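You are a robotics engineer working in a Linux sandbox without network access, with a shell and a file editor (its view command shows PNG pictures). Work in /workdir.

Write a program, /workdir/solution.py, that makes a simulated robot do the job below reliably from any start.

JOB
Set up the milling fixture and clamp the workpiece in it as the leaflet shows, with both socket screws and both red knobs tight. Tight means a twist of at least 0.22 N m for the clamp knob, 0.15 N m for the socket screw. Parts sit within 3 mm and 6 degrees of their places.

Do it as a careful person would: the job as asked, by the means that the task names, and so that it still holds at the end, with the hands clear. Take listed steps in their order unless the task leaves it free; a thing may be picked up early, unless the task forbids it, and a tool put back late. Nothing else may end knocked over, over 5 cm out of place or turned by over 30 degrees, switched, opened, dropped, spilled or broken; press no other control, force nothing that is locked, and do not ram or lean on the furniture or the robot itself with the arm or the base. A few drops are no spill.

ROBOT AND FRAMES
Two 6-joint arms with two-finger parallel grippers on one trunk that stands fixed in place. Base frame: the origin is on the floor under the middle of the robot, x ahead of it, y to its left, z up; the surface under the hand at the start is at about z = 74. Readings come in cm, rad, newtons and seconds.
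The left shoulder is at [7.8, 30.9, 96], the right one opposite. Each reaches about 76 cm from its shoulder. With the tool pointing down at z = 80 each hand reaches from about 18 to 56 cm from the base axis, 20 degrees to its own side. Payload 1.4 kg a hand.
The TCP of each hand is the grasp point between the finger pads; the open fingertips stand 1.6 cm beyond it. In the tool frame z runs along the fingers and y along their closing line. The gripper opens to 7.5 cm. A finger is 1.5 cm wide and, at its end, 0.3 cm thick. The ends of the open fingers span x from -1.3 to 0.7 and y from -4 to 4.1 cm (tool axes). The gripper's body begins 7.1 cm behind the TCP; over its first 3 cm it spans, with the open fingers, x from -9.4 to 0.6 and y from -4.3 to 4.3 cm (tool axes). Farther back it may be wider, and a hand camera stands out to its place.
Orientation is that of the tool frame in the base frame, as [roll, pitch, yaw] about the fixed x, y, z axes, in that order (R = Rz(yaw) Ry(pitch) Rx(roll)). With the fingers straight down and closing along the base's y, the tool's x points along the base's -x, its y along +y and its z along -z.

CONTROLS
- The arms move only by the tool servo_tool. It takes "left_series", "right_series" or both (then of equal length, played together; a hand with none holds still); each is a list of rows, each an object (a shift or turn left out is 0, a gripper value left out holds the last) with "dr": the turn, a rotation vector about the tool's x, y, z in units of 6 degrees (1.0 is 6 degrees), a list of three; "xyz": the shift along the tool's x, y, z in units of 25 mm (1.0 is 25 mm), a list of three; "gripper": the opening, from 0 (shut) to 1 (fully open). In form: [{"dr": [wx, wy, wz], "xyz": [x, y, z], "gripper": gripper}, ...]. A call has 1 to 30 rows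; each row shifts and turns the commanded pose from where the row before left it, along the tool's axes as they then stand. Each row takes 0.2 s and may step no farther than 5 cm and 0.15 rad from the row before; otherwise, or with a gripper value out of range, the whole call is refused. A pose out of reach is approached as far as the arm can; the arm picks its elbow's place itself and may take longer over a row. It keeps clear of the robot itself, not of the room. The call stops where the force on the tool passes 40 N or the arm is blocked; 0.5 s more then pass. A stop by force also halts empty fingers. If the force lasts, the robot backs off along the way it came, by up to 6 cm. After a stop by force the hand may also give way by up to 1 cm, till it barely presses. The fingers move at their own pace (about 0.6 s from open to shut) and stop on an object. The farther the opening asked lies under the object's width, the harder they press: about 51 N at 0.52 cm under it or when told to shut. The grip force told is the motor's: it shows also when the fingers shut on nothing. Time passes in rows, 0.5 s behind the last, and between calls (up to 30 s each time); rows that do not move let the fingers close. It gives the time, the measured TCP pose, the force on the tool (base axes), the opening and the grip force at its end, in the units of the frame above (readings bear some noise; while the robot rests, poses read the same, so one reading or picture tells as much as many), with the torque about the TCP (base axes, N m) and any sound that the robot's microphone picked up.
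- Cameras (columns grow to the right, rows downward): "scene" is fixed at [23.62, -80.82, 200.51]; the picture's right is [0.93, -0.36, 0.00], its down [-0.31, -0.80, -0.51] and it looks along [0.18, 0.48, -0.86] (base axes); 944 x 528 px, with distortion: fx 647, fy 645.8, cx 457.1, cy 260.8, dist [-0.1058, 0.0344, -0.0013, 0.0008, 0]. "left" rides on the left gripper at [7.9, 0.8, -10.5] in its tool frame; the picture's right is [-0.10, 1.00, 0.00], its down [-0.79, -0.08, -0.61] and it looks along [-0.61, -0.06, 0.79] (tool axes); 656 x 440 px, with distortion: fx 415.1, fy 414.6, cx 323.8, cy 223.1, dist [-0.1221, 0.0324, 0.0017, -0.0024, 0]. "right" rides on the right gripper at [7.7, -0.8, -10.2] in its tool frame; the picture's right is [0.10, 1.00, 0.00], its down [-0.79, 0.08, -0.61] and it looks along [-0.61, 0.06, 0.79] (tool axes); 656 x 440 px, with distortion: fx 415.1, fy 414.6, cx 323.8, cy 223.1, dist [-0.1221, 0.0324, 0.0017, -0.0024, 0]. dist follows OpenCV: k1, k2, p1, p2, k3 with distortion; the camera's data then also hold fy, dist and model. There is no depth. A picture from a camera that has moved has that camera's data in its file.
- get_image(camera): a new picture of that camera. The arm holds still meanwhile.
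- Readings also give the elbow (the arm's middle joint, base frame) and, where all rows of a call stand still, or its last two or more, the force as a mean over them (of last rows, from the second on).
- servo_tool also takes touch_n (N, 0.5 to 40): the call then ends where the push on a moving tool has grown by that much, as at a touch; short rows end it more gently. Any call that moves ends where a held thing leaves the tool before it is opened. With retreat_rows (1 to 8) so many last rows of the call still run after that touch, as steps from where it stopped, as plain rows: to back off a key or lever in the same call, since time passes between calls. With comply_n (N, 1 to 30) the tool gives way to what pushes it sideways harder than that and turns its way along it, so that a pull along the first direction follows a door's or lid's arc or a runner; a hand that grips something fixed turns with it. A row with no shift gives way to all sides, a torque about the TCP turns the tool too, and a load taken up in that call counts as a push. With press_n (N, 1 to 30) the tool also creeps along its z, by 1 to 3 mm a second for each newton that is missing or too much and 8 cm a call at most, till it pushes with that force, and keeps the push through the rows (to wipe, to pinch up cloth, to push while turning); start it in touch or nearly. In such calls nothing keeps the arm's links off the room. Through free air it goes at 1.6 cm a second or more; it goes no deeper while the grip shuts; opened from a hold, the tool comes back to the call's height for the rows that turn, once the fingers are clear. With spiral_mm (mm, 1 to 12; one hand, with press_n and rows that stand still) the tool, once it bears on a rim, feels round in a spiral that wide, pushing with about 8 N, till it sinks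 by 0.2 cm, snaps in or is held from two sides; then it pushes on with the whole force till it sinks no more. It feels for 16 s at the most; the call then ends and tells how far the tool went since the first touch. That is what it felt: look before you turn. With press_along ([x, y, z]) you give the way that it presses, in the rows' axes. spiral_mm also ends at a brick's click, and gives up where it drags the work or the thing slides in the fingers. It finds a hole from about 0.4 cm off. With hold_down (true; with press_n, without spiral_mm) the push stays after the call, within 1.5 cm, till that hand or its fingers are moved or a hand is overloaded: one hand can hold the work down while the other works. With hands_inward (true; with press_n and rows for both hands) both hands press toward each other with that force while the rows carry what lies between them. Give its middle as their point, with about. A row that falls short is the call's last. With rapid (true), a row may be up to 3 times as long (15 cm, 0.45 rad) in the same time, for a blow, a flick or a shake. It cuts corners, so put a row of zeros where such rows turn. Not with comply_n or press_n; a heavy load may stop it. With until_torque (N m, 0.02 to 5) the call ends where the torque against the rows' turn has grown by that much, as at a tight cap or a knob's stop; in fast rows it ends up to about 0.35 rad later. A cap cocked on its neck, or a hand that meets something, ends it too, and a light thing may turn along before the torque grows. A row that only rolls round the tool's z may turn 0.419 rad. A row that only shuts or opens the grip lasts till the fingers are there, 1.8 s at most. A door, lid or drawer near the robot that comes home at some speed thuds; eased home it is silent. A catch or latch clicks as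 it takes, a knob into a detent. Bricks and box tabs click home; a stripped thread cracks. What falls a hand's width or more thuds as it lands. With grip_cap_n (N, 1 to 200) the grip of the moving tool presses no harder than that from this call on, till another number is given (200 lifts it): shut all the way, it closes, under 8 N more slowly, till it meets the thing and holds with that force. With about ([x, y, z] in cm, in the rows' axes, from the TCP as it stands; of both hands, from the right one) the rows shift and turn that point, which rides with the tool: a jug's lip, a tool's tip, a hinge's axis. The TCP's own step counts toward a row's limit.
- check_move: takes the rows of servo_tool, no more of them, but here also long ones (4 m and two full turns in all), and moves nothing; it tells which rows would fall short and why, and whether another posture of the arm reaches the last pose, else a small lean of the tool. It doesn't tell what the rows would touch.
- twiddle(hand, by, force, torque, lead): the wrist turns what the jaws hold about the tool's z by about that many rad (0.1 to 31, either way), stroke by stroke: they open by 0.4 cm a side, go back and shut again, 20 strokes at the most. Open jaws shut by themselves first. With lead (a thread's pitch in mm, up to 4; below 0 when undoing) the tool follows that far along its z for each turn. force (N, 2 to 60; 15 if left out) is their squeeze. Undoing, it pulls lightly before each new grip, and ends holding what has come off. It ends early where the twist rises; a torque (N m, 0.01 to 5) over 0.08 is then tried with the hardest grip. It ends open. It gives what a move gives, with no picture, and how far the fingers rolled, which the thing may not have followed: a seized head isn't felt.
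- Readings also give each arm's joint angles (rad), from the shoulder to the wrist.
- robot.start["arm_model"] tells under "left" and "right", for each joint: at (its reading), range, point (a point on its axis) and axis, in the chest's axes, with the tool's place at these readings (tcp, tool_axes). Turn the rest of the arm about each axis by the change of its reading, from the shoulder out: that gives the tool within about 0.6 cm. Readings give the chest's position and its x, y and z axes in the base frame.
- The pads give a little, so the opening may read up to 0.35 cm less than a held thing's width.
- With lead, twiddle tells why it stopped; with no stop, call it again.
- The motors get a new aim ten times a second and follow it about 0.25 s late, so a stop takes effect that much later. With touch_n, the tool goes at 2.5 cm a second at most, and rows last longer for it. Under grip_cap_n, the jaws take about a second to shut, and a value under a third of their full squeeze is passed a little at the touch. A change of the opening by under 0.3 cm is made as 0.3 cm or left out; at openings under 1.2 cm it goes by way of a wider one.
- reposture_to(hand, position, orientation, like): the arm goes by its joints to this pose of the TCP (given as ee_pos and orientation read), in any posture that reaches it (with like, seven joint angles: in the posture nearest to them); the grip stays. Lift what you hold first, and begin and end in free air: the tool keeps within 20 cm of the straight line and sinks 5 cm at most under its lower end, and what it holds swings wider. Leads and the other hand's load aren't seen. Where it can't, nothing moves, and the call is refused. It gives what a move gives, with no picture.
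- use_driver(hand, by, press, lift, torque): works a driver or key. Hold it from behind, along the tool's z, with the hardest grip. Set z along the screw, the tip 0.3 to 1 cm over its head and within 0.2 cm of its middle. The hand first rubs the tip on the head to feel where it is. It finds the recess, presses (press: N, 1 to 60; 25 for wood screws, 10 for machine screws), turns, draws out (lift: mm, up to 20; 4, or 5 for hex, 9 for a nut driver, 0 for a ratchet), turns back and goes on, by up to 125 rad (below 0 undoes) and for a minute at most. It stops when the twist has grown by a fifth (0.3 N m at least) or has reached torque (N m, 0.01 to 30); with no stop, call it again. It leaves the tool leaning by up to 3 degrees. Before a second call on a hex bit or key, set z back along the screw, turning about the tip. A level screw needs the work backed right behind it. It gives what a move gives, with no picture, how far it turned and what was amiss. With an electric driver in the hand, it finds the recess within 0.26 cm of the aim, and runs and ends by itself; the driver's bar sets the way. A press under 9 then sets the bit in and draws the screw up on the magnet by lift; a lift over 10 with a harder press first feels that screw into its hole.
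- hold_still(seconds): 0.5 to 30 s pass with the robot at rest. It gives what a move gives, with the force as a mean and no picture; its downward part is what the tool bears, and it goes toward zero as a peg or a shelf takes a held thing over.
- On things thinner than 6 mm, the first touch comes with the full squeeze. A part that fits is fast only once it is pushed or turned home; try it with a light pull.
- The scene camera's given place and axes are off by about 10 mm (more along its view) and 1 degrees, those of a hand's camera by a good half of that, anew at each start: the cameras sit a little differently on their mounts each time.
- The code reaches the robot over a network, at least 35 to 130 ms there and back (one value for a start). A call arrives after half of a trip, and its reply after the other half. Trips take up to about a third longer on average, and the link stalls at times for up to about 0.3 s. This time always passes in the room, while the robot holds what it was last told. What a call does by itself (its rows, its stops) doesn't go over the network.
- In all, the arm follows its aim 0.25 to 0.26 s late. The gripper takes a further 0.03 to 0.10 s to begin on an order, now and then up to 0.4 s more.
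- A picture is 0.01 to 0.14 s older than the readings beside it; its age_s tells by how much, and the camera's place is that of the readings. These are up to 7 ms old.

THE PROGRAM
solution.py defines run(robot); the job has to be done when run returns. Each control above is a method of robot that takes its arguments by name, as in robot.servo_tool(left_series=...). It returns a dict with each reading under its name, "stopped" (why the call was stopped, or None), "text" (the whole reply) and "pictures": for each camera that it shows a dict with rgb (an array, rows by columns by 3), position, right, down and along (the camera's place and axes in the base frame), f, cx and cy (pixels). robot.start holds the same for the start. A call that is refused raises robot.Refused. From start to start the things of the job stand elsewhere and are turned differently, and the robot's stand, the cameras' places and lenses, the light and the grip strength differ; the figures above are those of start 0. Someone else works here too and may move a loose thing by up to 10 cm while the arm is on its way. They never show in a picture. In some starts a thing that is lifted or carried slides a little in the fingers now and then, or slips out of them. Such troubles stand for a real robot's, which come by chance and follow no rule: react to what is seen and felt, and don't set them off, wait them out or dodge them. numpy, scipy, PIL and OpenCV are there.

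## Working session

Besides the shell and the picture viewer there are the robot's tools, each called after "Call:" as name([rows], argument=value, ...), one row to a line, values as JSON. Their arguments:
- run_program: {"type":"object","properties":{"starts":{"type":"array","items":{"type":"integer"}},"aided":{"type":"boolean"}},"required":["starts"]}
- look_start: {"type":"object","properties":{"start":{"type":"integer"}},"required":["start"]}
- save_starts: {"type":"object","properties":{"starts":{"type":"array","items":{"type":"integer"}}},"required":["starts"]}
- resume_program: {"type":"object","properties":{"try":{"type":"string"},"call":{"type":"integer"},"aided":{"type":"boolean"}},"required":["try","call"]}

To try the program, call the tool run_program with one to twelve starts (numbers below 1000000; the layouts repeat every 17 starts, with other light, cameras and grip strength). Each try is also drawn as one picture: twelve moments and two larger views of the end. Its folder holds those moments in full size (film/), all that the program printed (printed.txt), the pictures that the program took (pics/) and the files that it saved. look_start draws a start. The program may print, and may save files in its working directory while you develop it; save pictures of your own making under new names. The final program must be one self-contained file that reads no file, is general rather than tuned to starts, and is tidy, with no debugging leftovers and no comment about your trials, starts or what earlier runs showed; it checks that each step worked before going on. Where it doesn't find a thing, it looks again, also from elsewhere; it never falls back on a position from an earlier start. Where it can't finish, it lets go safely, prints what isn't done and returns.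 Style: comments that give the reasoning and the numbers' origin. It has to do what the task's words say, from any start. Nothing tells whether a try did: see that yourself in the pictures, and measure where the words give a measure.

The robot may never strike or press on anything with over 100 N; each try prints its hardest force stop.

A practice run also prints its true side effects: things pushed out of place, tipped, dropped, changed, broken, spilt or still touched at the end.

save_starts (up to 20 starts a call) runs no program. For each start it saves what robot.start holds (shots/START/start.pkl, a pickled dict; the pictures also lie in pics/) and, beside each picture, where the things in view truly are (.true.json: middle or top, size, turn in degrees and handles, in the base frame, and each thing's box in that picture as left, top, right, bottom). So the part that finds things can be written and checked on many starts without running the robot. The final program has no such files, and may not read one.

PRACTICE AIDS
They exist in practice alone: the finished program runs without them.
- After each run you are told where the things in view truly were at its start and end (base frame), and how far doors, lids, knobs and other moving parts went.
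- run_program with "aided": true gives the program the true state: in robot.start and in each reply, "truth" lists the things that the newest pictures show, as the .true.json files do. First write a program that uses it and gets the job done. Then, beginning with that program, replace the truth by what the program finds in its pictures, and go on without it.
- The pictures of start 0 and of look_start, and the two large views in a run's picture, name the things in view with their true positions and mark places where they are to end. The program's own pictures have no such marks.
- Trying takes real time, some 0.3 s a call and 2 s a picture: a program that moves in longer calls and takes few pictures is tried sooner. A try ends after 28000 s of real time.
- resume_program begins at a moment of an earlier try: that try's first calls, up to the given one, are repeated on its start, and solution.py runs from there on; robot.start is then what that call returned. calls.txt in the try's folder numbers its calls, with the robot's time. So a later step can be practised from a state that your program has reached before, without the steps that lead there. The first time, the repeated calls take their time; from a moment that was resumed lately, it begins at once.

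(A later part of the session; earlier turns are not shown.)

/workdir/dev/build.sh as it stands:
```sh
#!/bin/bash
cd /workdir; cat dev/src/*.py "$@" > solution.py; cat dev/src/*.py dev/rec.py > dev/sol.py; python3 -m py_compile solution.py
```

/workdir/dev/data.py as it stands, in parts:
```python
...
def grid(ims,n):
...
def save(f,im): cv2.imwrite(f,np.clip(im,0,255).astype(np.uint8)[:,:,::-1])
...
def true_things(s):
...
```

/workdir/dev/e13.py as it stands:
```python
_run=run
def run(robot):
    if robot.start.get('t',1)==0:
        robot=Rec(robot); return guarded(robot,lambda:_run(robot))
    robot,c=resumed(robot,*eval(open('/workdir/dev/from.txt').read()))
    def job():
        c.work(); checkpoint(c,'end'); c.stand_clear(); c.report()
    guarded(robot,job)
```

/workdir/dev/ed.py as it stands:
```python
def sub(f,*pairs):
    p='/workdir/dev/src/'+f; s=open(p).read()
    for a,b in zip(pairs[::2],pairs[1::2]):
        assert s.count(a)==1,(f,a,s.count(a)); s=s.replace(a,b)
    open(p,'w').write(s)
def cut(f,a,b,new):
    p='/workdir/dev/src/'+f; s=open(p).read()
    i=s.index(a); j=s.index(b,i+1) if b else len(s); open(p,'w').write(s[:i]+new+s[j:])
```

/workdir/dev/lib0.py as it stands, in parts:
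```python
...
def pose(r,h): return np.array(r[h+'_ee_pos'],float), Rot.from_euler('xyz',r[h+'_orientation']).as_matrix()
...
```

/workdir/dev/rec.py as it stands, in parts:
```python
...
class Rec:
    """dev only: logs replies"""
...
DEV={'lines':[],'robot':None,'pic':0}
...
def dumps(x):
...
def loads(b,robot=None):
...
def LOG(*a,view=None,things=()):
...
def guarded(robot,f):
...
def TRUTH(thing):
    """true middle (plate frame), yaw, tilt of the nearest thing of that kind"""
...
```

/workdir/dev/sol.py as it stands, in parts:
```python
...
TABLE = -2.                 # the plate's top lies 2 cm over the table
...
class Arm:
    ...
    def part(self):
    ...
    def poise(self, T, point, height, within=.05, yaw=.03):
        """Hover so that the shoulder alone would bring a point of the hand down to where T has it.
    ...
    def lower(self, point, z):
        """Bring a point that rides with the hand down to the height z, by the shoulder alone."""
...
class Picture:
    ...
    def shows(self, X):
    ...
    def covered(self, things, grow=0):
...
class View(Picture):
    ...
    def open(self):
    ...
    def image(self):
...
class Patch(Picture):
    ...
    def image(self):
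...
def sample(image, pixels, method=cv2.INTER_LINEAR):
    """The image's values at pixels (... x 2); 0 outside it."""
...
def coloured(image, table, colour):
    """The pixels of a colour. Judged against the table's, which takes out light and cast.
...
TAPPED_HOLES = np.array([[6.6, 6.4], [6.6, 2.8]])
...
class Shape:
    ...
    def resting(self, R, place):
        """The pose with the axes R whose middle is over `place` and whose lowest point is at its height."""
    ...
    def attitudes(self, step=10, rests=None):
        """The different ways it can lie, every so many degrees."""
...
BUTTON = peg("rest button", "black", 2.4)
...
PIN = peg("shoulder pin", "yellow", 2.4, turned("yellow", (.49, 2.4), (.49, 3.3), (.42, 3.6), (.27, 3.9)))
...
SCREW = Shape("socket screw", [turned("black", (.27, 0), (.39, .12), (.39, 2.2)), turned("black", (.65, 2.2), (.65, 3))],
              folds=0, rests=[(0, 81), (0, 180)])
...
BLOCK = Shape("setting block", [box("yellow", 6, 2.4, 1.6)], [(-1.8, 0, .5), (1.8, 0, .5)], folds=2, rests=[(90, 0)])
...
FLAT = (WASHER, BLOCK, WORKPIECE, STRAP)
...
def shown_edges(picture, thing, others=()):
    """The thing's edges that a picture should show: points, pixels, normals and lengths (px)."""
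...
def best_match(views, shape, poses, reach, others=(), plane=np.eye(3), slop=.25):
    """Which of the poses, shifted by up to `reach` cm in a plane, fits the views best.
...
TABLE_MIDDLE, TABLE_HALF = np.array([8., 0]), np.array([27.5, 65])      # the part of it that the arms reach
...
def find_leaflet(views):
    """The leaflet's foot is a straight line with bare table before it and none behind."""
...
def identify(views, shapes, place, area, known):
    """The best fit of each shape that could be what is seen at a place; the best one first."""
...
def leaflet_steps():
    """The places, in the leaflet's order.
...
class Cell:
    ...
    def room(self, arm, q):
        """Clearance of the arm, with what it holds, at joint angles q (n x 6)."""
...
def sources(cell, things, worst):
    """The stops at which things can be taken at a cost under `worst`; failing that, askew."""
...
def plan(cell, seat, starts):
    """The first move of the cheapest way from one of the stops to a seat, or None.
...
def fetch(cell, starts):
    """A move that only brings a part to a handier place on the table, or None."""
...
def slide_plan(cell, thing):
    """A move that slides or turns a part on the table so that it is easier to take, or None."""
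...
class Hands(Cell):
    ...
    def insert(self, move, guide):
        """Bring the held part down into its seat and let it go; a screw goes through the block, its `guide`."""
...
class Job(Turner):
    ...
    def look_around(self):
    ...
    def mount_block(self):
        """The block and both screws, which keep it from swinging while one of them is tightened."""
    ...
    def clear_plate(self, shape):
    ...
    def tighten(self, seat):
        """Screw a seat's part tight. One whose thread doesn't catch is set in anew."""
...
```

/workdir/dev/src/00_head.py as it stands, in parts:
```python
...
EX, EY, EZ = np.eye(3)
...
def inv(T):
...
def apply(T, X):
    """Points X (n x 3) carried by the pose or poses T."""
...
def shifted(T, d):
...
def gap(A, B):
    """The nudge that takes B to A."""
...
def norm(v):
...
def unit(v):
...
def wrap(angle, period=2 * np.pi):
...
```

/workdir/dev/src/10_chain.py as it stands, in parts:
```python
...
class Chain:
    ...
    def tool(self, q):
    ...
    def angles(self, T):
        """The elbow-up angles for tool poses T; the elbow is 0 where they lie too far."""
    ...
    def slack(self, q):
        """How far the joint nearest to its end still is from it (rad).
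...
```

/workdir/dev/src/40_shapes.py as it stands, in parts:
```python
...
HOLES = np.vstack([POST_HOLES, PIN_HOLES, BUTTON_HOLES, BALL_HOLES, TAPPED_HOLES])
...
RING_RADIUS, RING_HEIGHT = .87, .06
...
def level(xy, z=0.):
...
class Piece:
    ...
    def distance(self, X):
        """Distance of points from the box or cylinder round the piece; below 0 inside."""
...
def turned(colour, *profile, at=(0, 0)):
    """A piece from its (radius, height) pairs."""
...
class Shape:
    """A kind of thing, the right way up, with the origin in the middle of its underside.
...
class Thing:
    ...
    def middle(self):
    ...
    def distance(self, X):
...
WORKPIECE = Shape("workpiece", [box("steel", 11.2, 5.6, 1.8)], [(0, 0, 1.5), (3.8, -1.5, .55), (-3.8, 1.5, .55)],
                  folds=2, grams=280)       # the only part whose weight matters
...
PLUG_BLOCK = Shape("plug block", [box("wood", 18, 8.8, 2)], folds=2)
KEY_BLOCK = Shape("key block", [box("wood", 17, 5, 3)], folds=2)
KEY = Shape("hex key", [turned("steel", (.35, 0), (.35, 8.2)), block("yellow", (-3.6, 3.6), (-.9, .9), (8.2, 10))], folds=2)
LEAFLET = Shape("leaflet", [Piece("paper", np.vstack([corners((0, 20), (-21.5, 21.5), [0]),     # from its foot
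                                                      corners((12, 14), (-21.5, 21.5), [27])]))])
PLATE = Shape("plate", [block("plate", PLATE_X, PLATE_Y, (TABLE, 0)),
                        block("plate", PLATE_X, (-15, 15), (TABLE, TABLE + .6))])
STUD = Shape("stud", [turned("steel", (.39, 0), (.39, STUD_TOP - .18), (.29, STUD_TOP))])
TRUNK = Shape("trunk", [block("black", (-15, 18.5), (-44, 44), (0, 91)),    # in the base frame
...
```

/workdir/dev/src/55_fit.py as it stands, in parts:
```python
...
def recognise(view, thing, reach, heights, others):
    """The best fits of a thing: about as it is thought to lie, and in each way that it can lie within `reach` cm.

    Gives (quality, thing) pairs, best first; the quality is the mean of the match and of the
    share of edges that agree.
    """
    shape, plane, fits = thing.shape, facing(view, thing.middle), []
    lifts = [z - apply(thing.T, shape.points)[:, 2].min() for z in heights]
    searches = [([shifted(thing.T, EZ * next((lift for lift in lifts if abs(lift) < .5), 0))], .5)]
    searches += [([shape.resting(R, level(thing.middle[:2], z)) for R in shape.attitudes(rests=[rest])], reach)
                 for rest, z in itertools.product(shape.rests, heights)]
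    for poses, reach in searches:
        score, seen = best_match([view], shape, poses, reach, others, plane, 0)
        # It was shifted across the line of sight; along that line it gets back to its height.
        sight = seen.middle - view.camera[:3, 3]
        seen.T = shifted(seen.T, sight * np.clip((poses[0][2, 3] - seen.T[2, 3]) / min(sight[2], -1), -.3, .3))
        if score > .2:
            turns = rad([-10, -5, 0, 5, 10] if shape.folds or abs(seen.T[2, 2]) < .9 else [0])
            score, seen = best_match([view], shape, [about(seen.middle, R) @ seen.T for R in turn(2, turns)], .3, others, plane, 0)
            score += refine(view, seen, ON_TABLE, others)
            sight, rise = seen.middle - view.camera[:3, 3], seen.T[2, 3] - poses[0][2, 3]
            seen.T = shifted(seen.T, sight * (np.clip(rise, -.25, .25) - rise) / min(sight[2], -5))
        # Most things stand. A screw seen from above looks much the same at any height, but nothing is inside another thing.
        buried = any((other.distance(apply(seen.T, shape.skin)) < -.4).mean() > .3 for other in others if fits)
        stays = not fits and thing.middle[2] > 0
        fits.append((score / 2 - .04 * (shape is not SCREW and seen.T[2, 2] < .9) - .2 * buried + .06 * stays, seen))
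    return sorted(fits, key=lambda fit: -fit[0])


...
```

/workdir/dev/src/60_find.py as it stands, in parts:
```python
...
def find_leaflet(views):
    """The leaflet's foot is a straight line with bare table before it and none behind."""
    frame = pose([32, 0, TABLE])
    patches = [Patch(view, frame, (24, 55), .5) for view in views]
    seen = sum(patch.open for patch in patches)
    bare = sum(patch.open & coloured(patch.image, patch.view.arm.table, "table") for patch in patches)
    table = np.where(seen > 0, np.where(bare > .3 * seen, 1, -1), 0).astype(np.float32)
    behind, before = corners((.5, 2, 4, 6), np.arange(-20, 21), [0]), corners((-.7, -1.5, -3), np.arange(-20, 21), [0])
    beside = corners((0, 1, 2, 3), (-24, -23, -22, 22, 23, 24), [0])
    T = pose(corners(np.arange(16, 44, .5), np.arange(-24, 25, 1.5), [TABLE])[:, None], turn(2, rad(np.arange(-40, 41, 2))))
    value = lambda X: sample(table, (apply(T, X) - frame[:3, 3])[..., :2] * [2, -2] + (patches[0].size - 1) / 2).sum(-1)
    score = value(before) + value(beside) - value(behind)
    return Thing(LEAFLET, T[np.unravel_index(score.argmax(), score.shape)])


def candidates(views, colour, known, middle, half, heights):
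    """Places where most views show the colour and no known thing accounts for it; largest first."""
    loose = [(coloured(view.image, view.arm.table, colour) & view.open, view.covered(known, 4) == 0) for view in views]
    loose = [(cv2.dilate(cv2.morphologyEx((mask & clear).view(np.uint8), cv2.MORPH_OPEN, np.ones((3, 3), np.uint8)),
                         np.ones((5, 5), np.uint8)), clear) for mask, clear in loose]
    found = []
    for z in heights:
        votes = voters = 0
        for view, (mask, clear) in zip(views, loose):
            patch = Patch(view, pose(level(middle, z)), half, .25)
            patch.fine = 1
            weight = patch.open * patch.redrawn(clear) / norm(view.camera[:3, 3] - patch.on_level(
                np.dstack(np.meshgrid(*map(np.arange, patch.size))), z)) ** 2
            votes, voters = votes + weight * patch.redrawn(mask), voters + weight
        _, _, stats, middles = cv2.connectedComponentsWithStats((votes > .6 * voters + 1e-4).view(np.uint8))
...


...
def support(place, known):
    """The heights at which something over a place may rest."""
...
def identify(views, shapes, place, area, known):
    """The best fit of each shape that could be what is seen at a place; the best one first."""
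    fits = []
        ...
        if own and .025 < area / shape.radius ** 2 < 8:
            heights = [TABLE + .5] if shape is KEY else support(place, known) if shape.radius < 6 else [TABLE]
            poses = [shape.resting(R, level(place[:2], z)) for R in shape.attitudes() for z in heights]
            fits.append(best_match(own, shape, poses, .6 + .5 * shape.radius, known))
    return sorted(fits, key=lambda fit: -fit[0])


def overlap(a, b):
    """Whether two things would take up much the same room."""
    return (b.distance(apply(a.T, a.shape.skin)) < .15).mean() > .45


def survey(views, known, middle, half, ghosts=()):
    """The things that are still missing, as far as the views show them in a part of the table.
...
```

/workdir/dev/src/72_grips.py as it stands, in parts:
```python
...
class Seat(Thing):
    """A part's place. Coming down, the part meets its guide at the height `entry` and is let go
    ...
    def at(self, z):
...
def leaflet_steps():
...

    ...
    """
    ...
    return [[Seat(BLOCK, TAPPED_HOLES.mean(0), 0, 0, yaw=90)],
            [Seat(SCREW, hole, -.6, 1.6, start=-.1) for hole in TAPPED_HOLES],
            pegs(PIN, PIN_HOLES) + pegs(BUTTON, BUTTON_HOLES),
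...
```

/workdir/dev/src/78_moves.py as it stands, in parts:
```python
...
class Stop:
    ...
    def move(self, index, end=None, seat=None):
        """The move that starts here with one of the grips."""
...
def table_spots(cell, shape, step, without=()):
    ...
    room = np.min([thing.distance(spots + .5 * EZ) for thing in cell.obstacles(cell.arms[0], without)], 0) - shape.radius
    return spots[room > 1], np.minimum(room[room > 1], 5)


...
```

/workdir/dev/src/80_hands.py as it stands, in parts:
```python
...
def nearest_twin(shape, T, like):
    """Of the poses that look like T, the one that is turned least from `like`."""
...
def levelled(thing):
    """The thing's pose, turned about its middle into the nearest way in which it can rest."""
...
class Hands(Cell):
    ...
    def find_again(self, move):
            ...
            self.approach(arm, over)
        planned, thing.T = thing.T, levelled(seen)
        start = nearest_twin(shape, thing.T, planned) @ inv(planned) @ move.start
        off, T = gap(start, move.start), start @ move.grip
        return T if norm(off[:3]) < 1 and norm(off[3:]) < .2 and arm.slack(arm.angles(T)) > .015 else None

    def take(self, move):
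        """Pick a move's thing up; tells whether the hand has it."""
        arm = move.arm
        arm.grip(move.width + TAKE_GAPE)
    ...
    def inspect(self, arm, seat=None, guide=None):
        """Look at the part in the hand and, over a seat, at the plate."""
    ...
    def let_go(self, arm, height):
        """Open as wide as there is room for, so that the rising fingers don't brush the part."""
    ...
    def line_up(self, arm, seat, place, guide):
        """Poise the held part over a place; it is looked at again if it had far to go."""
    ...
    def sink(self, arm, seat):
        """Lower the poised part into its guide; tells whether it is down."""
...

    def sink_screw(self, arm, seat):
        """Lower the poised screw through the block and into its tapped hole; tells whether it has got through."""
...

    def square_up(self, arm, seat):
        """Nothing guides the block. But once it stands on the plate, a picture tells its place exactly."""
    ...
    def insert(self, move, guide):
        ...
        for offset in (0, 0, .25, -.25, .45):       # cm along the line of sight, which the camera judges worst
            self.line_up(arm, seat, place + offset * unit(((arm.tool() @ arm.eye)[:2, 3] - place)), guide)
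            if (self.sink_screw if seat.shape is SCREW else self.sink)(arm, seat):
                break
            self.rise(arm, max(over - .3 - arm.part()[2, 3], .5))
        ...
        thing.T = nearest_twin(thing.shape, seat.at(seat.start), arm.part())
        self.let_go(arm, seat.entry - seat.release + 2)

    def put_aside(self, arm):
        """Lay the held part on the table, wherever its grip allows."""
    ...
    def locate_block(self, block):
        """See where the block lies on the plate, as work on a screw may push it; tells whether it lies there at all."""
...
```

```bash
cd /workdir && cat > /tmp/p3.py <<'EOF'
import sys; sys.path.insert(0,'dev')
from ed import *
sub('40_shapes.py','''STUD = Shape("stud"''','''RING = Shape("ring", [turned("white", (RING_RADIUS, 0), (RING_RADIUS, RING_HEIGHT))])
STUD = Shape("stud"''')
cut('60_find.py','def candidates(','    found = []\n    for z in heights','''def unexplained(view, colour, known):
    """The pixels of a colour, and those that no known thing accounts for.

    A dropped part may lie on one of the large things, and shows there unless it has their colour.
    """
    mask = coloured(view.image, view.arm.table, colour) & view.open
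    bases = [thing for thing in known if thing.shape in (PLATE, WORKPIECE, PLUG_BLOCK, KEY_BLOCK) and colour not in ("steel", "wood")]
    for base in bases:
        if colour == "black" and (under := (view.covered([base]) > 0) & view.open).any():
            light = view.image.mean(2)
            mask &= (view.covered([base], 4) == 0) | (light < .5 * np.median(light[under]))
    rings = [Thing(RING, pose(level(hole))) for hole in HOLES]
    mask = cv2.morphologyEx((mask & (clear := view.covered([thing for thing in known if thing not in bases] + rings, 4) == 0)).view(np.uint8),
                            cv2.MORPH_OPEN, np.ones((3, 3), np.uint8))
    return cv2.dilate(mask, np.ones((5, 5), np.uint8)), clear


def candidates(views, colour, known, middle, half, heights):
    """Places where most views show the colour and no known thing accounts for it; largest first."""
    loose = [unexplained(view, colour, known) for view in views]
''')
EOF
python3 /tmp/p3.py; dev/build.sh dev/rec.py dev/e13.py
cat > dev/t28.py <<'EOF'
from data import *
import glob,time
ims=[]
for f in sys.argv[1:]:
    try: c,views,mid,half=loads(open(f,'rb').read())
    except Exception as e: print(f,repr(e)); continue
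    if abs(mid[1])-half[1]>14 or not views: continue
    known=[t for t in c.things if t.shape in (PLATE,STUD,LEAFLET,PLUG_BLOCK,KEY_BLOCK,KEY) or not (c.plate.distance(t.middle[None])[0]<t.middle[2]+.1)]
    gone=[t for t in c.things if t not in known]
    t0=time.time(); print(f[5:],len(views),'on plate:',[(t.shape.name[-5:],t.middle[:2].round(1).tolist()) for t in gone])
    sol.LOG=lambda *a,**k: print('   ',*a)
    found=survey(views,known,mid,half)
    print('    ->',[(t.shape.name[-5:],t.middle.round(1).tolist()) for t in found],round(time.time()-t0))
    v=min(views,key=lambda v:-v.shows(level(HOLES)).sum()); im=v.rgb.copy()
    for t in found:
        for u,w in shown_edges(v,t)[1].astype(int): im[w,u]=(255,0,255)
    ims.append(cv2.resize(im,None,fx=.7,fy=.7))
save('v/a.png',grid(ims,3))
EOF
python3 dev/t28.py runs/028*/search_*.pkl runs/026_start4/search_*.pkl 2>&1 | cut -c1-260
```

```text
028_start18/search_1045.pkl 4 on plate: [('block', [6.4, 4.5])]
    survey 
    -> [] 8
028_start18/search_1493.pkl 5 on plate: [(' post', [-0.0, -10.8]), (' post', [-0.0, 10.8]), ('block', [6.4, 4.5]), ('r pin', [1.5, 3.8]), ('r pin', [-1.5, -3.8]), ('utton', [-1.5, 3.8]), ('utton', [1.5, -3.8]), ('piece', [0.0, 0.0]), (' ball', [6.6, -5.8])]
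    survey 
    -> [] 27
028_start19/search_253.pkl 6 on plate: [('block', [6.4, 4.5])]
    survey block:0.69[7.7 3.2] screw:0.62[-3.1  9.9]
    -> [('block', [7.7, 3.2, 1.2]), ('screw', [-3.1, 9.9, 0.6])] 5
028_start19/search_609.pkl 4 on plate: [('block', [6.4, 4.5]), ('screw', [6.6, 6.4])]
    survey screw:0.49[-3.   9.8] screw:0.46[6.9 6.4]
    -> [('screw', [-3.0, 9.8, 0.6]), ('screw', [6.9, 6.4, 1.5])] 4
028_start19/search_667.pkl 4 on plate: [('block', [6.4, 4.5]), ('r pin', [1.5, 3.8]), ('screw', [6.6, 6.4])]
    survey screw:0.56[-2.9  9.9] block:0.50[8.1 3.3]
    -> [('block', [8.1, 3.3, 1.2]), ('screw', [-2.9, 9.9, 0.6])] 12
028_start26/search_357.pkl 4 on plate: [('block', [6.5, 4.6])]
    survey 
    -> [] 2
028_start28/search_320.pkl 4 on plate: [('block', [6.4, 4.6])]
    survey 
    -> [] 6
028_start30/search_781.pkl 7 on plate: [(' post', [-0.0, 10.8]), (' post', [-0.0, -10.8]), ('block', [7.0, 4.6]), ('r pin', [1.5, 3.8]), ('r pin', [-1.5, -3.8]), ('utton', [1.5, -3.8]), ('utton', [-1.5, 3.8]), ('screw', [6.6, 6.4]), ('piece', [0.0, 0.0]), (' b
    survey block:0.43[6.1 5.1]
    -> [('block', [6.1, 5.1, 1.2])] 27
028_start30/search_923.pkl 7 on plate: [(' post', [-0.0, 10.8]), (' post', [-0.0, -10.8]), ('block', [7.0, 4.6]), ('r pin', [1.5, 3.8]), ('r pin', [-1.5, -3.8]), ('utton', [1.5, -3.8]), ('utton', [-1.5, 3.8]), ('screw', [6.6, 6.4]), ('piece', [0.0, 0.0]), (' b
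    survey  post:0.75[-0.1 10.7] block:0.46[6.4 5.3]
    -> [(' post', [-0.1, 10.7, 0.7]), ('block', [6.4, 5.3, 1.2])] 19
026_start4/search_1100.pkl 4 on plate: [('block', [6.6, 4.6]), ('r pin', [1.5, 3.8]), ('utton', [1.5, -3.8]), ('utton', [-1.5, 3.8]), ('screw', [6.6, 6.4]), ('r pin', [-1.5, -3.8])]
    survey r pin:0.46[ 17.5 -12.1]
    -> [('r pin', [17.5, -12.1, -0.1])] 6
026_start4/search_1263.pkl 6 on plate: [('block', [6.6, 4.6]), ('r pin', [1.5, 3.8]), ('utton', [1.5, -3.8]), ('utton', [-1.5, 3.8]), ('screw', [6.6, 6.4]), ('r pin', [-1.5, -3.8])]
    survey 
    -> [] 10
026_start4/search_1491.pkl 4 on plate: [(' post', [-0.0, -10.8]), ('block', [6.6, 4.6]), ('r pin', [1.5, 3.8]), ('asher', [-0.0, 7.8]), ('clamp', [0.0, 8.2]), ('clamp', [-0.0, -8.0]), ('utton', [1.5, -3.8]), ('utton', [-1.5, 3.8]), ('screw', [6.6, 6.4]), ('pie
    survey 
    -> [] 13
026_start4/search_273.pkl 4 on plate: [('block', [6.6, 4.6]), ('screw', [6.6, 6.4])]
    survey block:0.64[8.  5.3]
    -> [('block', [8.0, 5.3, 0.8])] 2
026_start4/search_951.pkl 6 on plate: [('block', [6.6, 4.6]), ('r pin', [1.5, 3.8]), ('utton', [1.5, -3.8]), ('utton', [-1.5, 3.8]), ('screw', [6.6, 6.4]), ('r pin', [-1.5, -3.8])]
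    survey 
    -> [] 2
```

```bash
cd /workdir && cat > dev/t29.py <<'EOF'
from data import *
ims=[]
for f in sys.argv[1:]:
    c,views,mid,half=loads(open(f,'rb').read())
    known=[t for t in c.things if t.shape in (PLATE,STUD,LEAFLET,PLUG_BLOCK,KEY_BLOCK,KEY) or not (c.plate.distance(t.middle[None])[0]<t.middle[2]+.1)]
    print(f[5:],mid,half)
    for col,shapes in (('yellow',[BLOCK,PIN]),('black',[SCREW,BUTTON])):
      for area,place in candidates(views,col,known,mid,half,(TABLE + .6, TABLE + 1.9, TABLE + 3))[:4]:
        print('   ',col,round(area,1),place,[(t.shape.name[-5:],round(float(s),2),t.middle.round(1).tolist()) for s,t in identify(views,shapes,place,area,known)])
EOF
python3 dev/t29.py runs/028_start18/search_1045.pkl runs/028_start26/search_357.pkl runs/028_start28/search_320.pkl runs/026_start4/search_951.pkl 2>&1 | cut -c1-200
```

```text
028_start18/search_1045.pkl [5.85 5.65] [13.25 13.25]
    yellow 17.2 [7.35 5.65 1.  ] [('block', 0.59, [6.9, 5.7, 0.8]), ('r pin', 0.4, [7.9, 4.7, 0.6])]
    yellow 12.2 [ 9.59  3.83 -1.4 ] [('block', 0.51, [7.5, 5.9, -0.2]), ('r pin', 0.41, [8.8, 4.0, -0.1])]
    yellow 1.9 [10.37  6.16 -1.4 ] [('block', 0.5, [8.1, 5.5, -0.8]), ('r pin', 0.23, [8.7, 4.5, -1.2])]
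    black 2.1 [-5.49  6.85 -0.1 ] [('screw', 0.18, [-5.1, 7.9, -0.8]), ('utton', 0.17, [-4.7, 6.0, 0.8])]
    black 1.6 [ 6.66 14.16 -0.1 ] [('utton', 0.36, [7.7, 14.0, -1.2]), ('screw', 0.28, [8.0, 13.5, -0.8])]
    black 1.4 [-5.77 -4.87  1.  ] [('screw', 0.3, [-5.0, -6.3, -0.8]), ('utton', 0.21, [-4.4, -5.3, -1.2])]
    black 0.6 [-3.71 14.18 -1.4 ] [('screw', 0.28, [-3.6, 14.4, -0.5]), ('utton', 0.28, [-3.3, 13.8, -1.2])]
028_start26/search_357.pkl [5.85 5.65] [13.25 13.25]
    yellow 23.5 [ 6.17 -0.22  1.  ] [('block', 0.62, [6.0, -0.2, 0.8]), ('r pin', 0.33, [6.5, -1.5, 0.8])]
    yellow 0.8 [ 7.7  -5.35 -1.4 ] [('block', 0.42, [6.5, -3.3, -1.2]), ('r pin', 0.31, [6.8, -4.0, -0.6])]
    black 1.5 [8.39 5.95 1.  ] [('screw', 0.47, [7.9, 6.1, 0.6]), ('utton', 0.44, [9.3, 5.4, -0.8])]
    black 1.3 [ 7.85 14.15 -1.4 ] [('utton', 0.33, [8.0, 13.9, -1.2]), ('screw', 0.26, [8.5, 13.7, -1.4])]
    black 1.1 [15.32 16.61 -0.1 ] [('utton', 0.29, [14.9, 16.5, -0.8]), ('screw', 0.19, [14.5, 16.5, -0.5])]
    black 0.9 [ 5.9  13.92  1.  ] [('utton', 0.29, [7.0, 14.5, -0.8]), ('screw', 0.21, [6.9, 14.3, -1.4])]
028_start28/search_320.pkl [5.85 5.65] [13.25 13.25]
    yellow 5.8 [ 5.71 -6.84  1.  ] [('block', 0.46, [3.6, -7.9, 0.8]), ('r pin', 0.33, [5.5, -7.1, 0.8])]
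    black 4.6 [ 8.86  6.75 -1.4 ] [('screw', 0.62, [8.4, 6.6, -0.8]), ('utton', 0.59, [8.5, 6.7, -1.2])]
    black 4.1 [ 6.87 14.38  1.  ] [('utton', 0.29, [8.0, 14.0, -1.2]), ('screw', 0.27, [8.1, 13.8, -1.4])]
    black 1.6 [-3.49 18.52 -1.4 ] [('screw', 0.25, [-3.3, 18.5, -1.4]), ('utton', 0.18, [-2.6, 19.1, -1.2])]
    black 1.2 [-3.65 14.2  -1.4 ] [('screw', 0.28, [-4.0, 14.0, -0.5]), ('utton', 0.27, [-4.1, 13.4, -0.6])]
026_start4/search_951.pkl [-11.27   9.8 ] [ 8.25 13.25]
    black 1.6 [-19.09  21.66  -0.1 ] [('utton', 0.23, [-20.2, 20.7, -1.2]), ('screw', 0.23, [-20.0, 20.5, -1.4])]
    black 0.6 [-18.05  12.72   1.  ] [('utton', 0.21, [-17.4, 14.0, -0.8]), ('screw', 0.19, [-17.8, 13.7, -0.5])]
```

```bash
cd /workdir && cat > /tmp/p4.py <<'EOF'
import sys; sys.path.insert(0,'dev')
from ed import *
sub('60_find.py','''            heights = [TABLE + .5] if shape is KEY else support(place, known) if shape.radius < 6 else [TABLE]
            poses = [shape.resting(R, level(place[:2], z)) for R in shape.attitudes() for z in heights]
            fits.append(best_match(own, shape, poses, .6 + .5 * shape.radius, known))
''','''            for z in [TABLE + .5] if shape is KEY else support(place, known) if shape.radius < 6 else [TABLE]:
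                poses = [shape.resting(R, level(place[:2], z)) for R in shape.attitudes()]
                fits.append(best_match(own, shape, poses, .6 + .5 * shape.radius, known))
''',
'''    """The best fit of each shape that could be what is seen at a place; the best one first."""''',
'''    """The best fit of each shape, on each support, that could be what is seen at a place; the best one first."""''',
'''    return (b.distance(apply(a.T, a.shape.skin)) < .15).mean() > .45
''','''    return (b.distance(.7 * apply(a.T, a.shape.skin) + .3 * a.middle) < .1).mean() > .45
''',
'''    mask = cv2.morphologyEx((mask & (clear := view.covered([thing for thing in known if thing not in bases] + rings, 4) == 0)).view(np.uint8),
                            cv2.MORPH_OPEN, np.ones((3, 3), np.uint8))
''','''    clear = view.covered([thing for thing in known if thing not in bases] + rings, 4) == 0
    mask = cv2.morphologyEx((mask & clear).view(np.uint8), cv2.MORPH_OPEN, np.ones((3, 3), np.uint8))
''')
EOF
python3 /tmp/p4.py; dev/build.sh dev/rec.py dev/e13.py; python3 dev/t28.py runs/028_start{18,26,28}/search_*.pkl runs/028_start19/search_253.pkl runs/026_start4/search_273.pkl runs/022*/search_*.pkl 2>&1 | cut -c1-200 | grep -v "\->"; cat dev/t3.py | head -40; ls runs/*/views.pkl runs/*/cal.pkl | tr '\n' ' '
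```

```text
028_start18/search_1045.pkl 4 on plate: [('block', [6.4, 4.5])]
    survey block:0.57[7.1 5.7]
028_start18/search_1493.pkl 5 on plate: [(' post', [-0.0, -10.8]), (' post', [-0.0, 10.8]), ('block', [6.4, 4.5]), ('r pin', [1.5, 3.8]), ('r pin', [-1.5, -3.8]), ('utton', [-1.5, 3.8]), ('utton', [1.
    survey block:0.68[6.9 5.4]
028_start26/search_357.pkl 4 on plate: [('block', [6.5, 4.6])]
    survey block:0.72[ 6.2 -0. ]
028_start28/search_320.pkl 4 on plate: [('block', [6.4, 4.6])]
    survey screw:0.61[7.9 7.9] block:0.57[ 5.5 -8.9]
028_start19/search_253.pkl 6 on plate: [('block', [6.4, 4.5])]
    survey block:0.69[7.9 3.4] screw:0.62[-3.1  9.8]
026_start4/search_273.pkl 4 on plate: [('block', [6.6, 4.6]), ('screw', [6.6, 6.4])]
    survey block:0.62[8.2 5.1]
022_start4/search_153.pkl 4 on plate: []
    survey 
from t2 import *
for a in sys.argv[1:]:
    d=glob.glob(f'runs/{a}')[0]; s=int(d.split('start')[1]); c,views=overview(d); t0=time.time()
    L=find_leaflet(views); sol.DEBUG.clear(); found=survey(views,[c.plate,L]); T=true_things(s)
    ok=[];bad=[];err=[]
    for colour,area,place,fits in sol.DEBUG:
        if not fits: continue
        x,f=fits[0]; t=min(T,key=lambda t:norm(t.middle-f.middle))
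        if t.shape is f.shape and norm(t.middle-f.middle)<1.6:
            tilt=np.degrees(np.arccos([f.T[2,2],t.T[2,2]])); err.append(f.middle-t.middle)
            if x<.55 or len(fits)>1 and x-fits[1][0]<.1 or abs(tilt[0]-tilt[1])>5 or abs(err[-1][2])>.3: ok.append(f"{f.shape.name[-6:]} {x:.2f}/{fits[1][0] if len(fits)>1 else 0:.2f} t{tilt[0]:.0f}/{tilt[1]:.0f} dz{err[-1][2]:.1f}")
        elif x>.33: bad.append(f"{f.shape.name[-6:]} {x:.2f} {f.middle.round(0)}"+(f' near {t.shape.name[-6:]}' if t.distance(f.middle[None])[0]<1.5 else ''))
    seen=lambda t:sum(v.shows(t.middle[None])[0] for v in views)
    print(a,len(views),f'{time.time()-t0:.0f}s leaflet',L.T[:2,3],'err',np.mean(err,0),np.std(err,0),'\n  weak',ok,'\n  other',bad,'\n  missing',[(t.shape.name[-6:],seen(t)) for t in T if seen(t) and not any(f.shape is t.shape and norm(f.middle-t.middle)<1.6 for _,f in found)],flush=True)
runs/011_start0/cal.pkl runs/011_start0/views.pkl runs/012_start1/views.pkl runs/012_start10/cal.pkl runs/012_start10/views.pkl runs/012_start11/cal.pkl runs/012_start11/views.pkl runs/012_start12/cal.pkl runs/012_start12/views.pkl runs/012_start2/cal.pkl runs/012_start2/views.pkl runs/012_start3/cal.pkl runs/012_start3/views.pkl runs/012_start4/cal.pkl runs/012_start4/views.pkl runs/012_start5/cal.pkl runs/012_start5/views.pkl runs/012_start6/cal.pkl runs/012_start6/views.pkl runs/012_start7/cal.pkl runs/012_start7/views.pkl runs/012_start8/cal.pkl runs/012_start8/views.pkl runs/012_start9/cal.pkl runs/012_start9/views.pkl runs/013_start1/cal.pkl runs/013_start1/views.pkl runs/013_start10/cal.pkl runs/013_start10/views.pkl runs/013_start14/cal.pkl runs/013_start14/views.pkl runs/014_start9/cal.pkl runs/014_start9/views.pkl 
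```

```bash
cd /workdir && ls runs/*/views_*.pkl | tr '\n' ' '; ls runs/012_start3 | head -5; cat > dev/t30.py <<'EOF'
from data import *
import time,resource
for f in sys.argv[1:]:
    try: c,views=loads(open(f,'rb').read())
    except Exception as e: print(f,repr(e)[:80]); continue
    s=int(f.split('start')[1].split('/')[0])%17; T=true_things(s); t0=time.time()
    lines=[]; sol.LOG=lambda *a,**k: lines.append(a)
    found=survey(views,c.things+[find_leaflet(views)],TABLE_MIDDLE,TABLE_HALF)
    near=lambda t,L:any(o.shape is t.shape and norm((o.middle-t.middle)[:2])<1.8 for o in L)
    print(f[5:],len(views),len(found),'n cand',len(lines[0][1].split(':'))-1,'odd',[(t.shape.name[-5:],t.middle.round(0).tolist()) for t in found if not near(t,T)],'missed',[(t.shape.name[-5:],t.middle.round(0).tolist()) for t in T if not near(t,found)],round(time.time()-t0),resource.getrusage(0).ru_maxrss//1024,'MB',flush=True)
EOF
```

```text
runs/016_start4/views_133.pkl runs/016_start9/views_133.pkl runs/022_start13/views_128.pkl runs/022_start4/views_127.pkl runs/022_start5/views_133.pkl runs/026_start13/views_128.pkl runs/026_start4/views_134.pkl cal.pkl
calls.txt
film.png
log.pkl
printed.txt
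```

```bash
cd /workdir && python3 dev/t30.py runs/016_start9/views_133.pkl runs/022_start5/views_133.pkl runs/026_start13/views_128.pkl runs/026_start4/views_134.pkl 2>&1 | cut -c1-330
```

```text
016_start9/views_133.pkl 26 20 n cand 21 odd [] missed [] 48 906 MB
022_start5/views_133.pkl 25 20 n cand 20 odd [('block', [-7.0, 30.0, -1.0]), ('block', [9.0, -26.0, -0.0]), ('x key', [9.0, -31.0, 4.0]), ('screw', [17.0, -13.0, -1.0])] missed [] 48 906 MB
026_start13/views_128.pkl 26 20 n cand 20 odd [('block', [-7.0, 30.0, -1.0]), ('block', [8.0, -34.0, -0.0]), ('x key', [9.0, -39.0, 4.0]), ('screw', [20.0, -18.0, -1.0])] missed [] 43 906 MB
026_start4/views_134.pkl 26 20 n cand 20 odd [('block', [-7.0, 30.0, -1.0]), ('block', [16.0, -27.0, -0.0]), ('x key', [17.0, -32.0, 4.0])] missed [] 46 906 MB
```

```bash
cd /workdir && cat > /tmp/p5.py <<'EOF'
import sys; sys.path.insert(0,'dev')
from ed import *
sub('60_find.py','''    value = lambda X: sample(table, (apply(T, X) - frame[:3, 3])[..., :2] * [2, -2] + (patches[0].size - 1) / 2).sum(-1)
''','''    pixel = lambda X: (X - frame[:3, 3])[..., :2] * [2, -2] + (patches[0].size - 1) / 2
    value = lambda X: sum(sample(table, pixel(T[..., :3, :] @ [*point, 1])) for point in X)
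''')
EOF
python3 /tmp/p5.py; dev/build.sh dev/rec.py dev/e13.py; cat > /tmp/m.py <<'EOF'
import sys; sys.path.insert(0,'/workdir/dev')
from data import *
import tracemalloc,time,resource
print('import',resource.getrusage(0).ru_maxrss//1024)
c,views=loads(open('/workdir/runs/026_start4/views_134.pkl','rb').read())
tracemalloc.start()
def m(tag):
    cur,peak=tracemalloc.get_traced_memory(); print(tag,cur>>20,peak>>20,round(time.time()-m.t),flush=True); tracemalloc.reset_peak(); m.t=time.time()
m.t=time.time()
c.things.append(find_leaflet(views)); m('leaflet')
c.things+=survey(views,c.things,TABLE_MIDDLE,TABLE_HALF); c.surveyed=True; m('survey')
del views
for a in c.arms: a.failures=[]; a.shift=np.zeros(3)
c.slid_from=[]
for seat in [s for st in leaflet_steps() for s in st][::2]:
    L=[t for t in c.things if t.shape is seat.shape]
    st=sources(c,L,99); m('sources '+seat.shape.name)
    if st: plan(c,seat,st); m(' plan'); 
fetch(c,st); m('fetch'); slide_plan(c,L[0]); m('slide')
EOF
python3 /tmp/m.py 2>&1 | tr '\n' ';'
```

```text
import 317;leaflet 123 136 2;survey 124 155 66;sources setting block 9 124 0; plan 9 27 1;sources socket screw 12 45 0; plan 12 39 1;sources shoulder pin 13 42 3; plan 13 41 4;sources rest button 12 42 5; plan 12 39 3;sources heel post 12 41 7; plan 12 39 3;sources workpiece 10 26 0; plan 10 59 1;sources strap clamp 11 30 0; plan 11 69 1;sources washer 9 17 1; plan 9 25 1;sources clamp knob 10 16 1; plan 10 20 0;fetch 10 41 6;slide 10 56 1;
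```

```bash
cd /workdir && cat > /tmp/p6.py <<'EOF'
import sys; sys.path.insert(0,'dev')
from ed import *
cut('80_hands.py','    def sink_screw(','    def square_up(','''    def sink_screw(self, arm, seat, place):
        """Let the poised screw down into the block's hole at `place`; tells whether it may drop from there.

        It is never pressed: it would tip in the fingers, and the loose block with it. So it goes
        down by stairs, the wrist taking back the slant of each.
        """
        tip = lambda: arm.part()[:3, 3]

        def stair(place):
            aim = level(place, max(tip()[2] - .25, seat.release))
            arm.poise(shifted(arm.tool(), aim - tip()), aim, 0, .08, .2)
            arm.lower(tip(), max(tip()[2] - .6, seat.release))
            LOG('  stair', DEV['poise'][0], tip() - level(seat.T[:2, 3]), arm.force, BOTH(seat))

        arm.lower(tip(), seat.entry - .5)
        LOG('  probe', tip() - level(seat.T[:2, 3]), arm.force, BOTH(seat))
        heights = [np.inf, np.inf, tip()[2]]
        while heights[-1] > seat.release + .3:
            if heights[-1] > heights[-3] - .2:
                # It stands on the block's top, which tells how far it truly sticks out of the fingers.
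                arm.grasp = arm.grasp @ pose(EZ * np.clip(seat.entry - tip()[2], -.5, .5))
                return False
            stair(place)
            heights.append(tip()[2])
        for _ in range(3):      # deep in the block, it can draw that to its place
            self.inspect(arm, seat)
            if norm((tip() - seat.T[:3, 3])[:2]) < .17:
                break
            stair(seat.T[:2, 3])
        return arm.part()[2, 2] > .97

''')
sub('80_hands.py','''            self.line_up(arm, seat, place + offset * unit(((arm.tool() @ arm.eye)[:2, 3] - place)), guide)
            if (self.sink_screw if seat.shape is SCREW else self.sink)(arm, seat):
''','''            aim = place + offset * unit((arm.tool() @ arm.eye)[:2, 3] - place)
            self.line_up(arm, seat, aim, guide)
            if self.sink_screw(arm, seat, aim) if guide else self.sink(arm, seat):
''',
'''        planned, thing.T = thing.T, levelled(seen)
        start = nearest_twin(shape, thing.T, planned) @ inv(planned) @ move.start
        off, T = gap(start, move.start), start @ move.grip
        return T if norm(off[:3]) < 1 and norm(off[3:]) < .2 and arm.slack(arm.angles(T)) > .015 else None
''','''        planned, thing.T = thing.T, levelled(seen)
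        start = nearest_twin(shape, thing.T, planned) @ inv(planned) @ move.start
        off, T = gap(start, move.start), start @ move.grip
        if norm(off[:3]) < 1 and norm(off[3:]) < .2 and arm.slack(arm.angles(T)) > .015:
            return T
        arm.failures.append(move.start @ move.grip)     # so that it isn't always seen from this side
        return None
''',
'''        self.let_go(arm, seat.entry - seat.release + 2)
''','''        self.let_go(arm, seat.entry - seat.release + 2)
        if guide: LOG('  let go', BOTH(seat))
''')
sub('72_grips.py','Seat(SCREW, hole, -.6, 1.6, start=-.1)','Seat(SCREW, hole, -.6, 1.6, start=-.1, release=.3)')
sub('55_fit.py','''        stays = not fits and thing.middle[2] > 0
''','''        stays = not fits and thing.middle[2] > 0
        # Straight from above, a glaring face may pass for the other end.
        flips = plane[2, 2] > .93 and seen.T[2, 2] * thing.T[2, 2] < -.9
''','- .2 * buried + .06 * stays','- .2 * (buried or flips) + .06 * stays')
sub('78_moves.py','''    return spots[room > 1], np.minimum(room[room > 1], 5)
''','''    rolling = (spots[:, 0] - (TABLE_MIDDLE - TABLE_HALF)[0]) / 2 - 2 if shape not in FLAT else np.inf      # toward the table's edge
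    return spots[room > 1], np.minimum(np.minimum(room, rolling), 5)[room > 1]
''')
EOF
python3 /tmp/p6.py; cat >> dev/rec.py <<'EOF'
def BOTH(seat):
    """true screw and block, from the seat"""
    a=TRUTH(Thing(SCREW,seat.at(.3))); b=TRUTH(Thing(BLOCK,pose(level(TAPPED_HOLES.mean(0)))))
    s=f'S{a[0]-level(seat.T[:2,3])-1.5*EZ}t{a[2]:.0f}' if a else ''
    return s+(f' B{(b[0]-level(TAPPED_HOLES.mean(0),.8))}y{wrap(b[1]-90,180):.0f}t{b[2]:.0f}' if b else '')
def KEEP(name,x):
    if DEV['robot'] is not None and name=='search' and DEV.setdefault('kept',0)<4: DEV['kept']+=1; open(f"{name}_{DEV['robot'].n}.pkl",'wb').write(dumps(x))
EOF
cat > dev/e16.py <<'EOF'
def run(robot):
    robot=Rec(robot)
    def job():
        c=Job(robot); c.look_around()
        for k in range(4):
            c.mount_block()
            if k<3:
                for seat in c.seats[1:3]: seat.part=None
                c.clear_plate(SCREW); c.locate_block(c.seats[0].part)
        for seat in c.seats[1:3]: c.tighten(seat)
    guarded(robot,job)
EOF
grep -n "lowest\|\.aim\b" dev/src/7[28]*.py dev/src/8*.py | grep -i "seat\|self.aim"; dev/build.sh dev/rec.py dev/e16.py
```

```text
dev/src/72_grips.py:110:        self.aim, self.lowest = (release, release - .4) if release else (self.start - .35, self.start)
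dev/src/78_moves.py:109:    goal, relays = Stop(cell, shape, seat.at(seat.lowest), starts[0].thing, seat), []
dev/src/80_hands.py:203:        arm.lower(arm.part()[:3, 3], max(seat.entry - .7, seat.aim))
dev/src/80_hands.py:213:            arm.slide(shifted(arm.tool(), EZ * (seat.aim - height())), learn=False)
dev/src/80_hands.py:220:                arm.slide(shifted(arm.tool(), EZ * (seat.aim - height())), learn=False)
dev/src/80_hands.py:269:            arm.lower(arm.part()[:3, 3], seat.aim)
```

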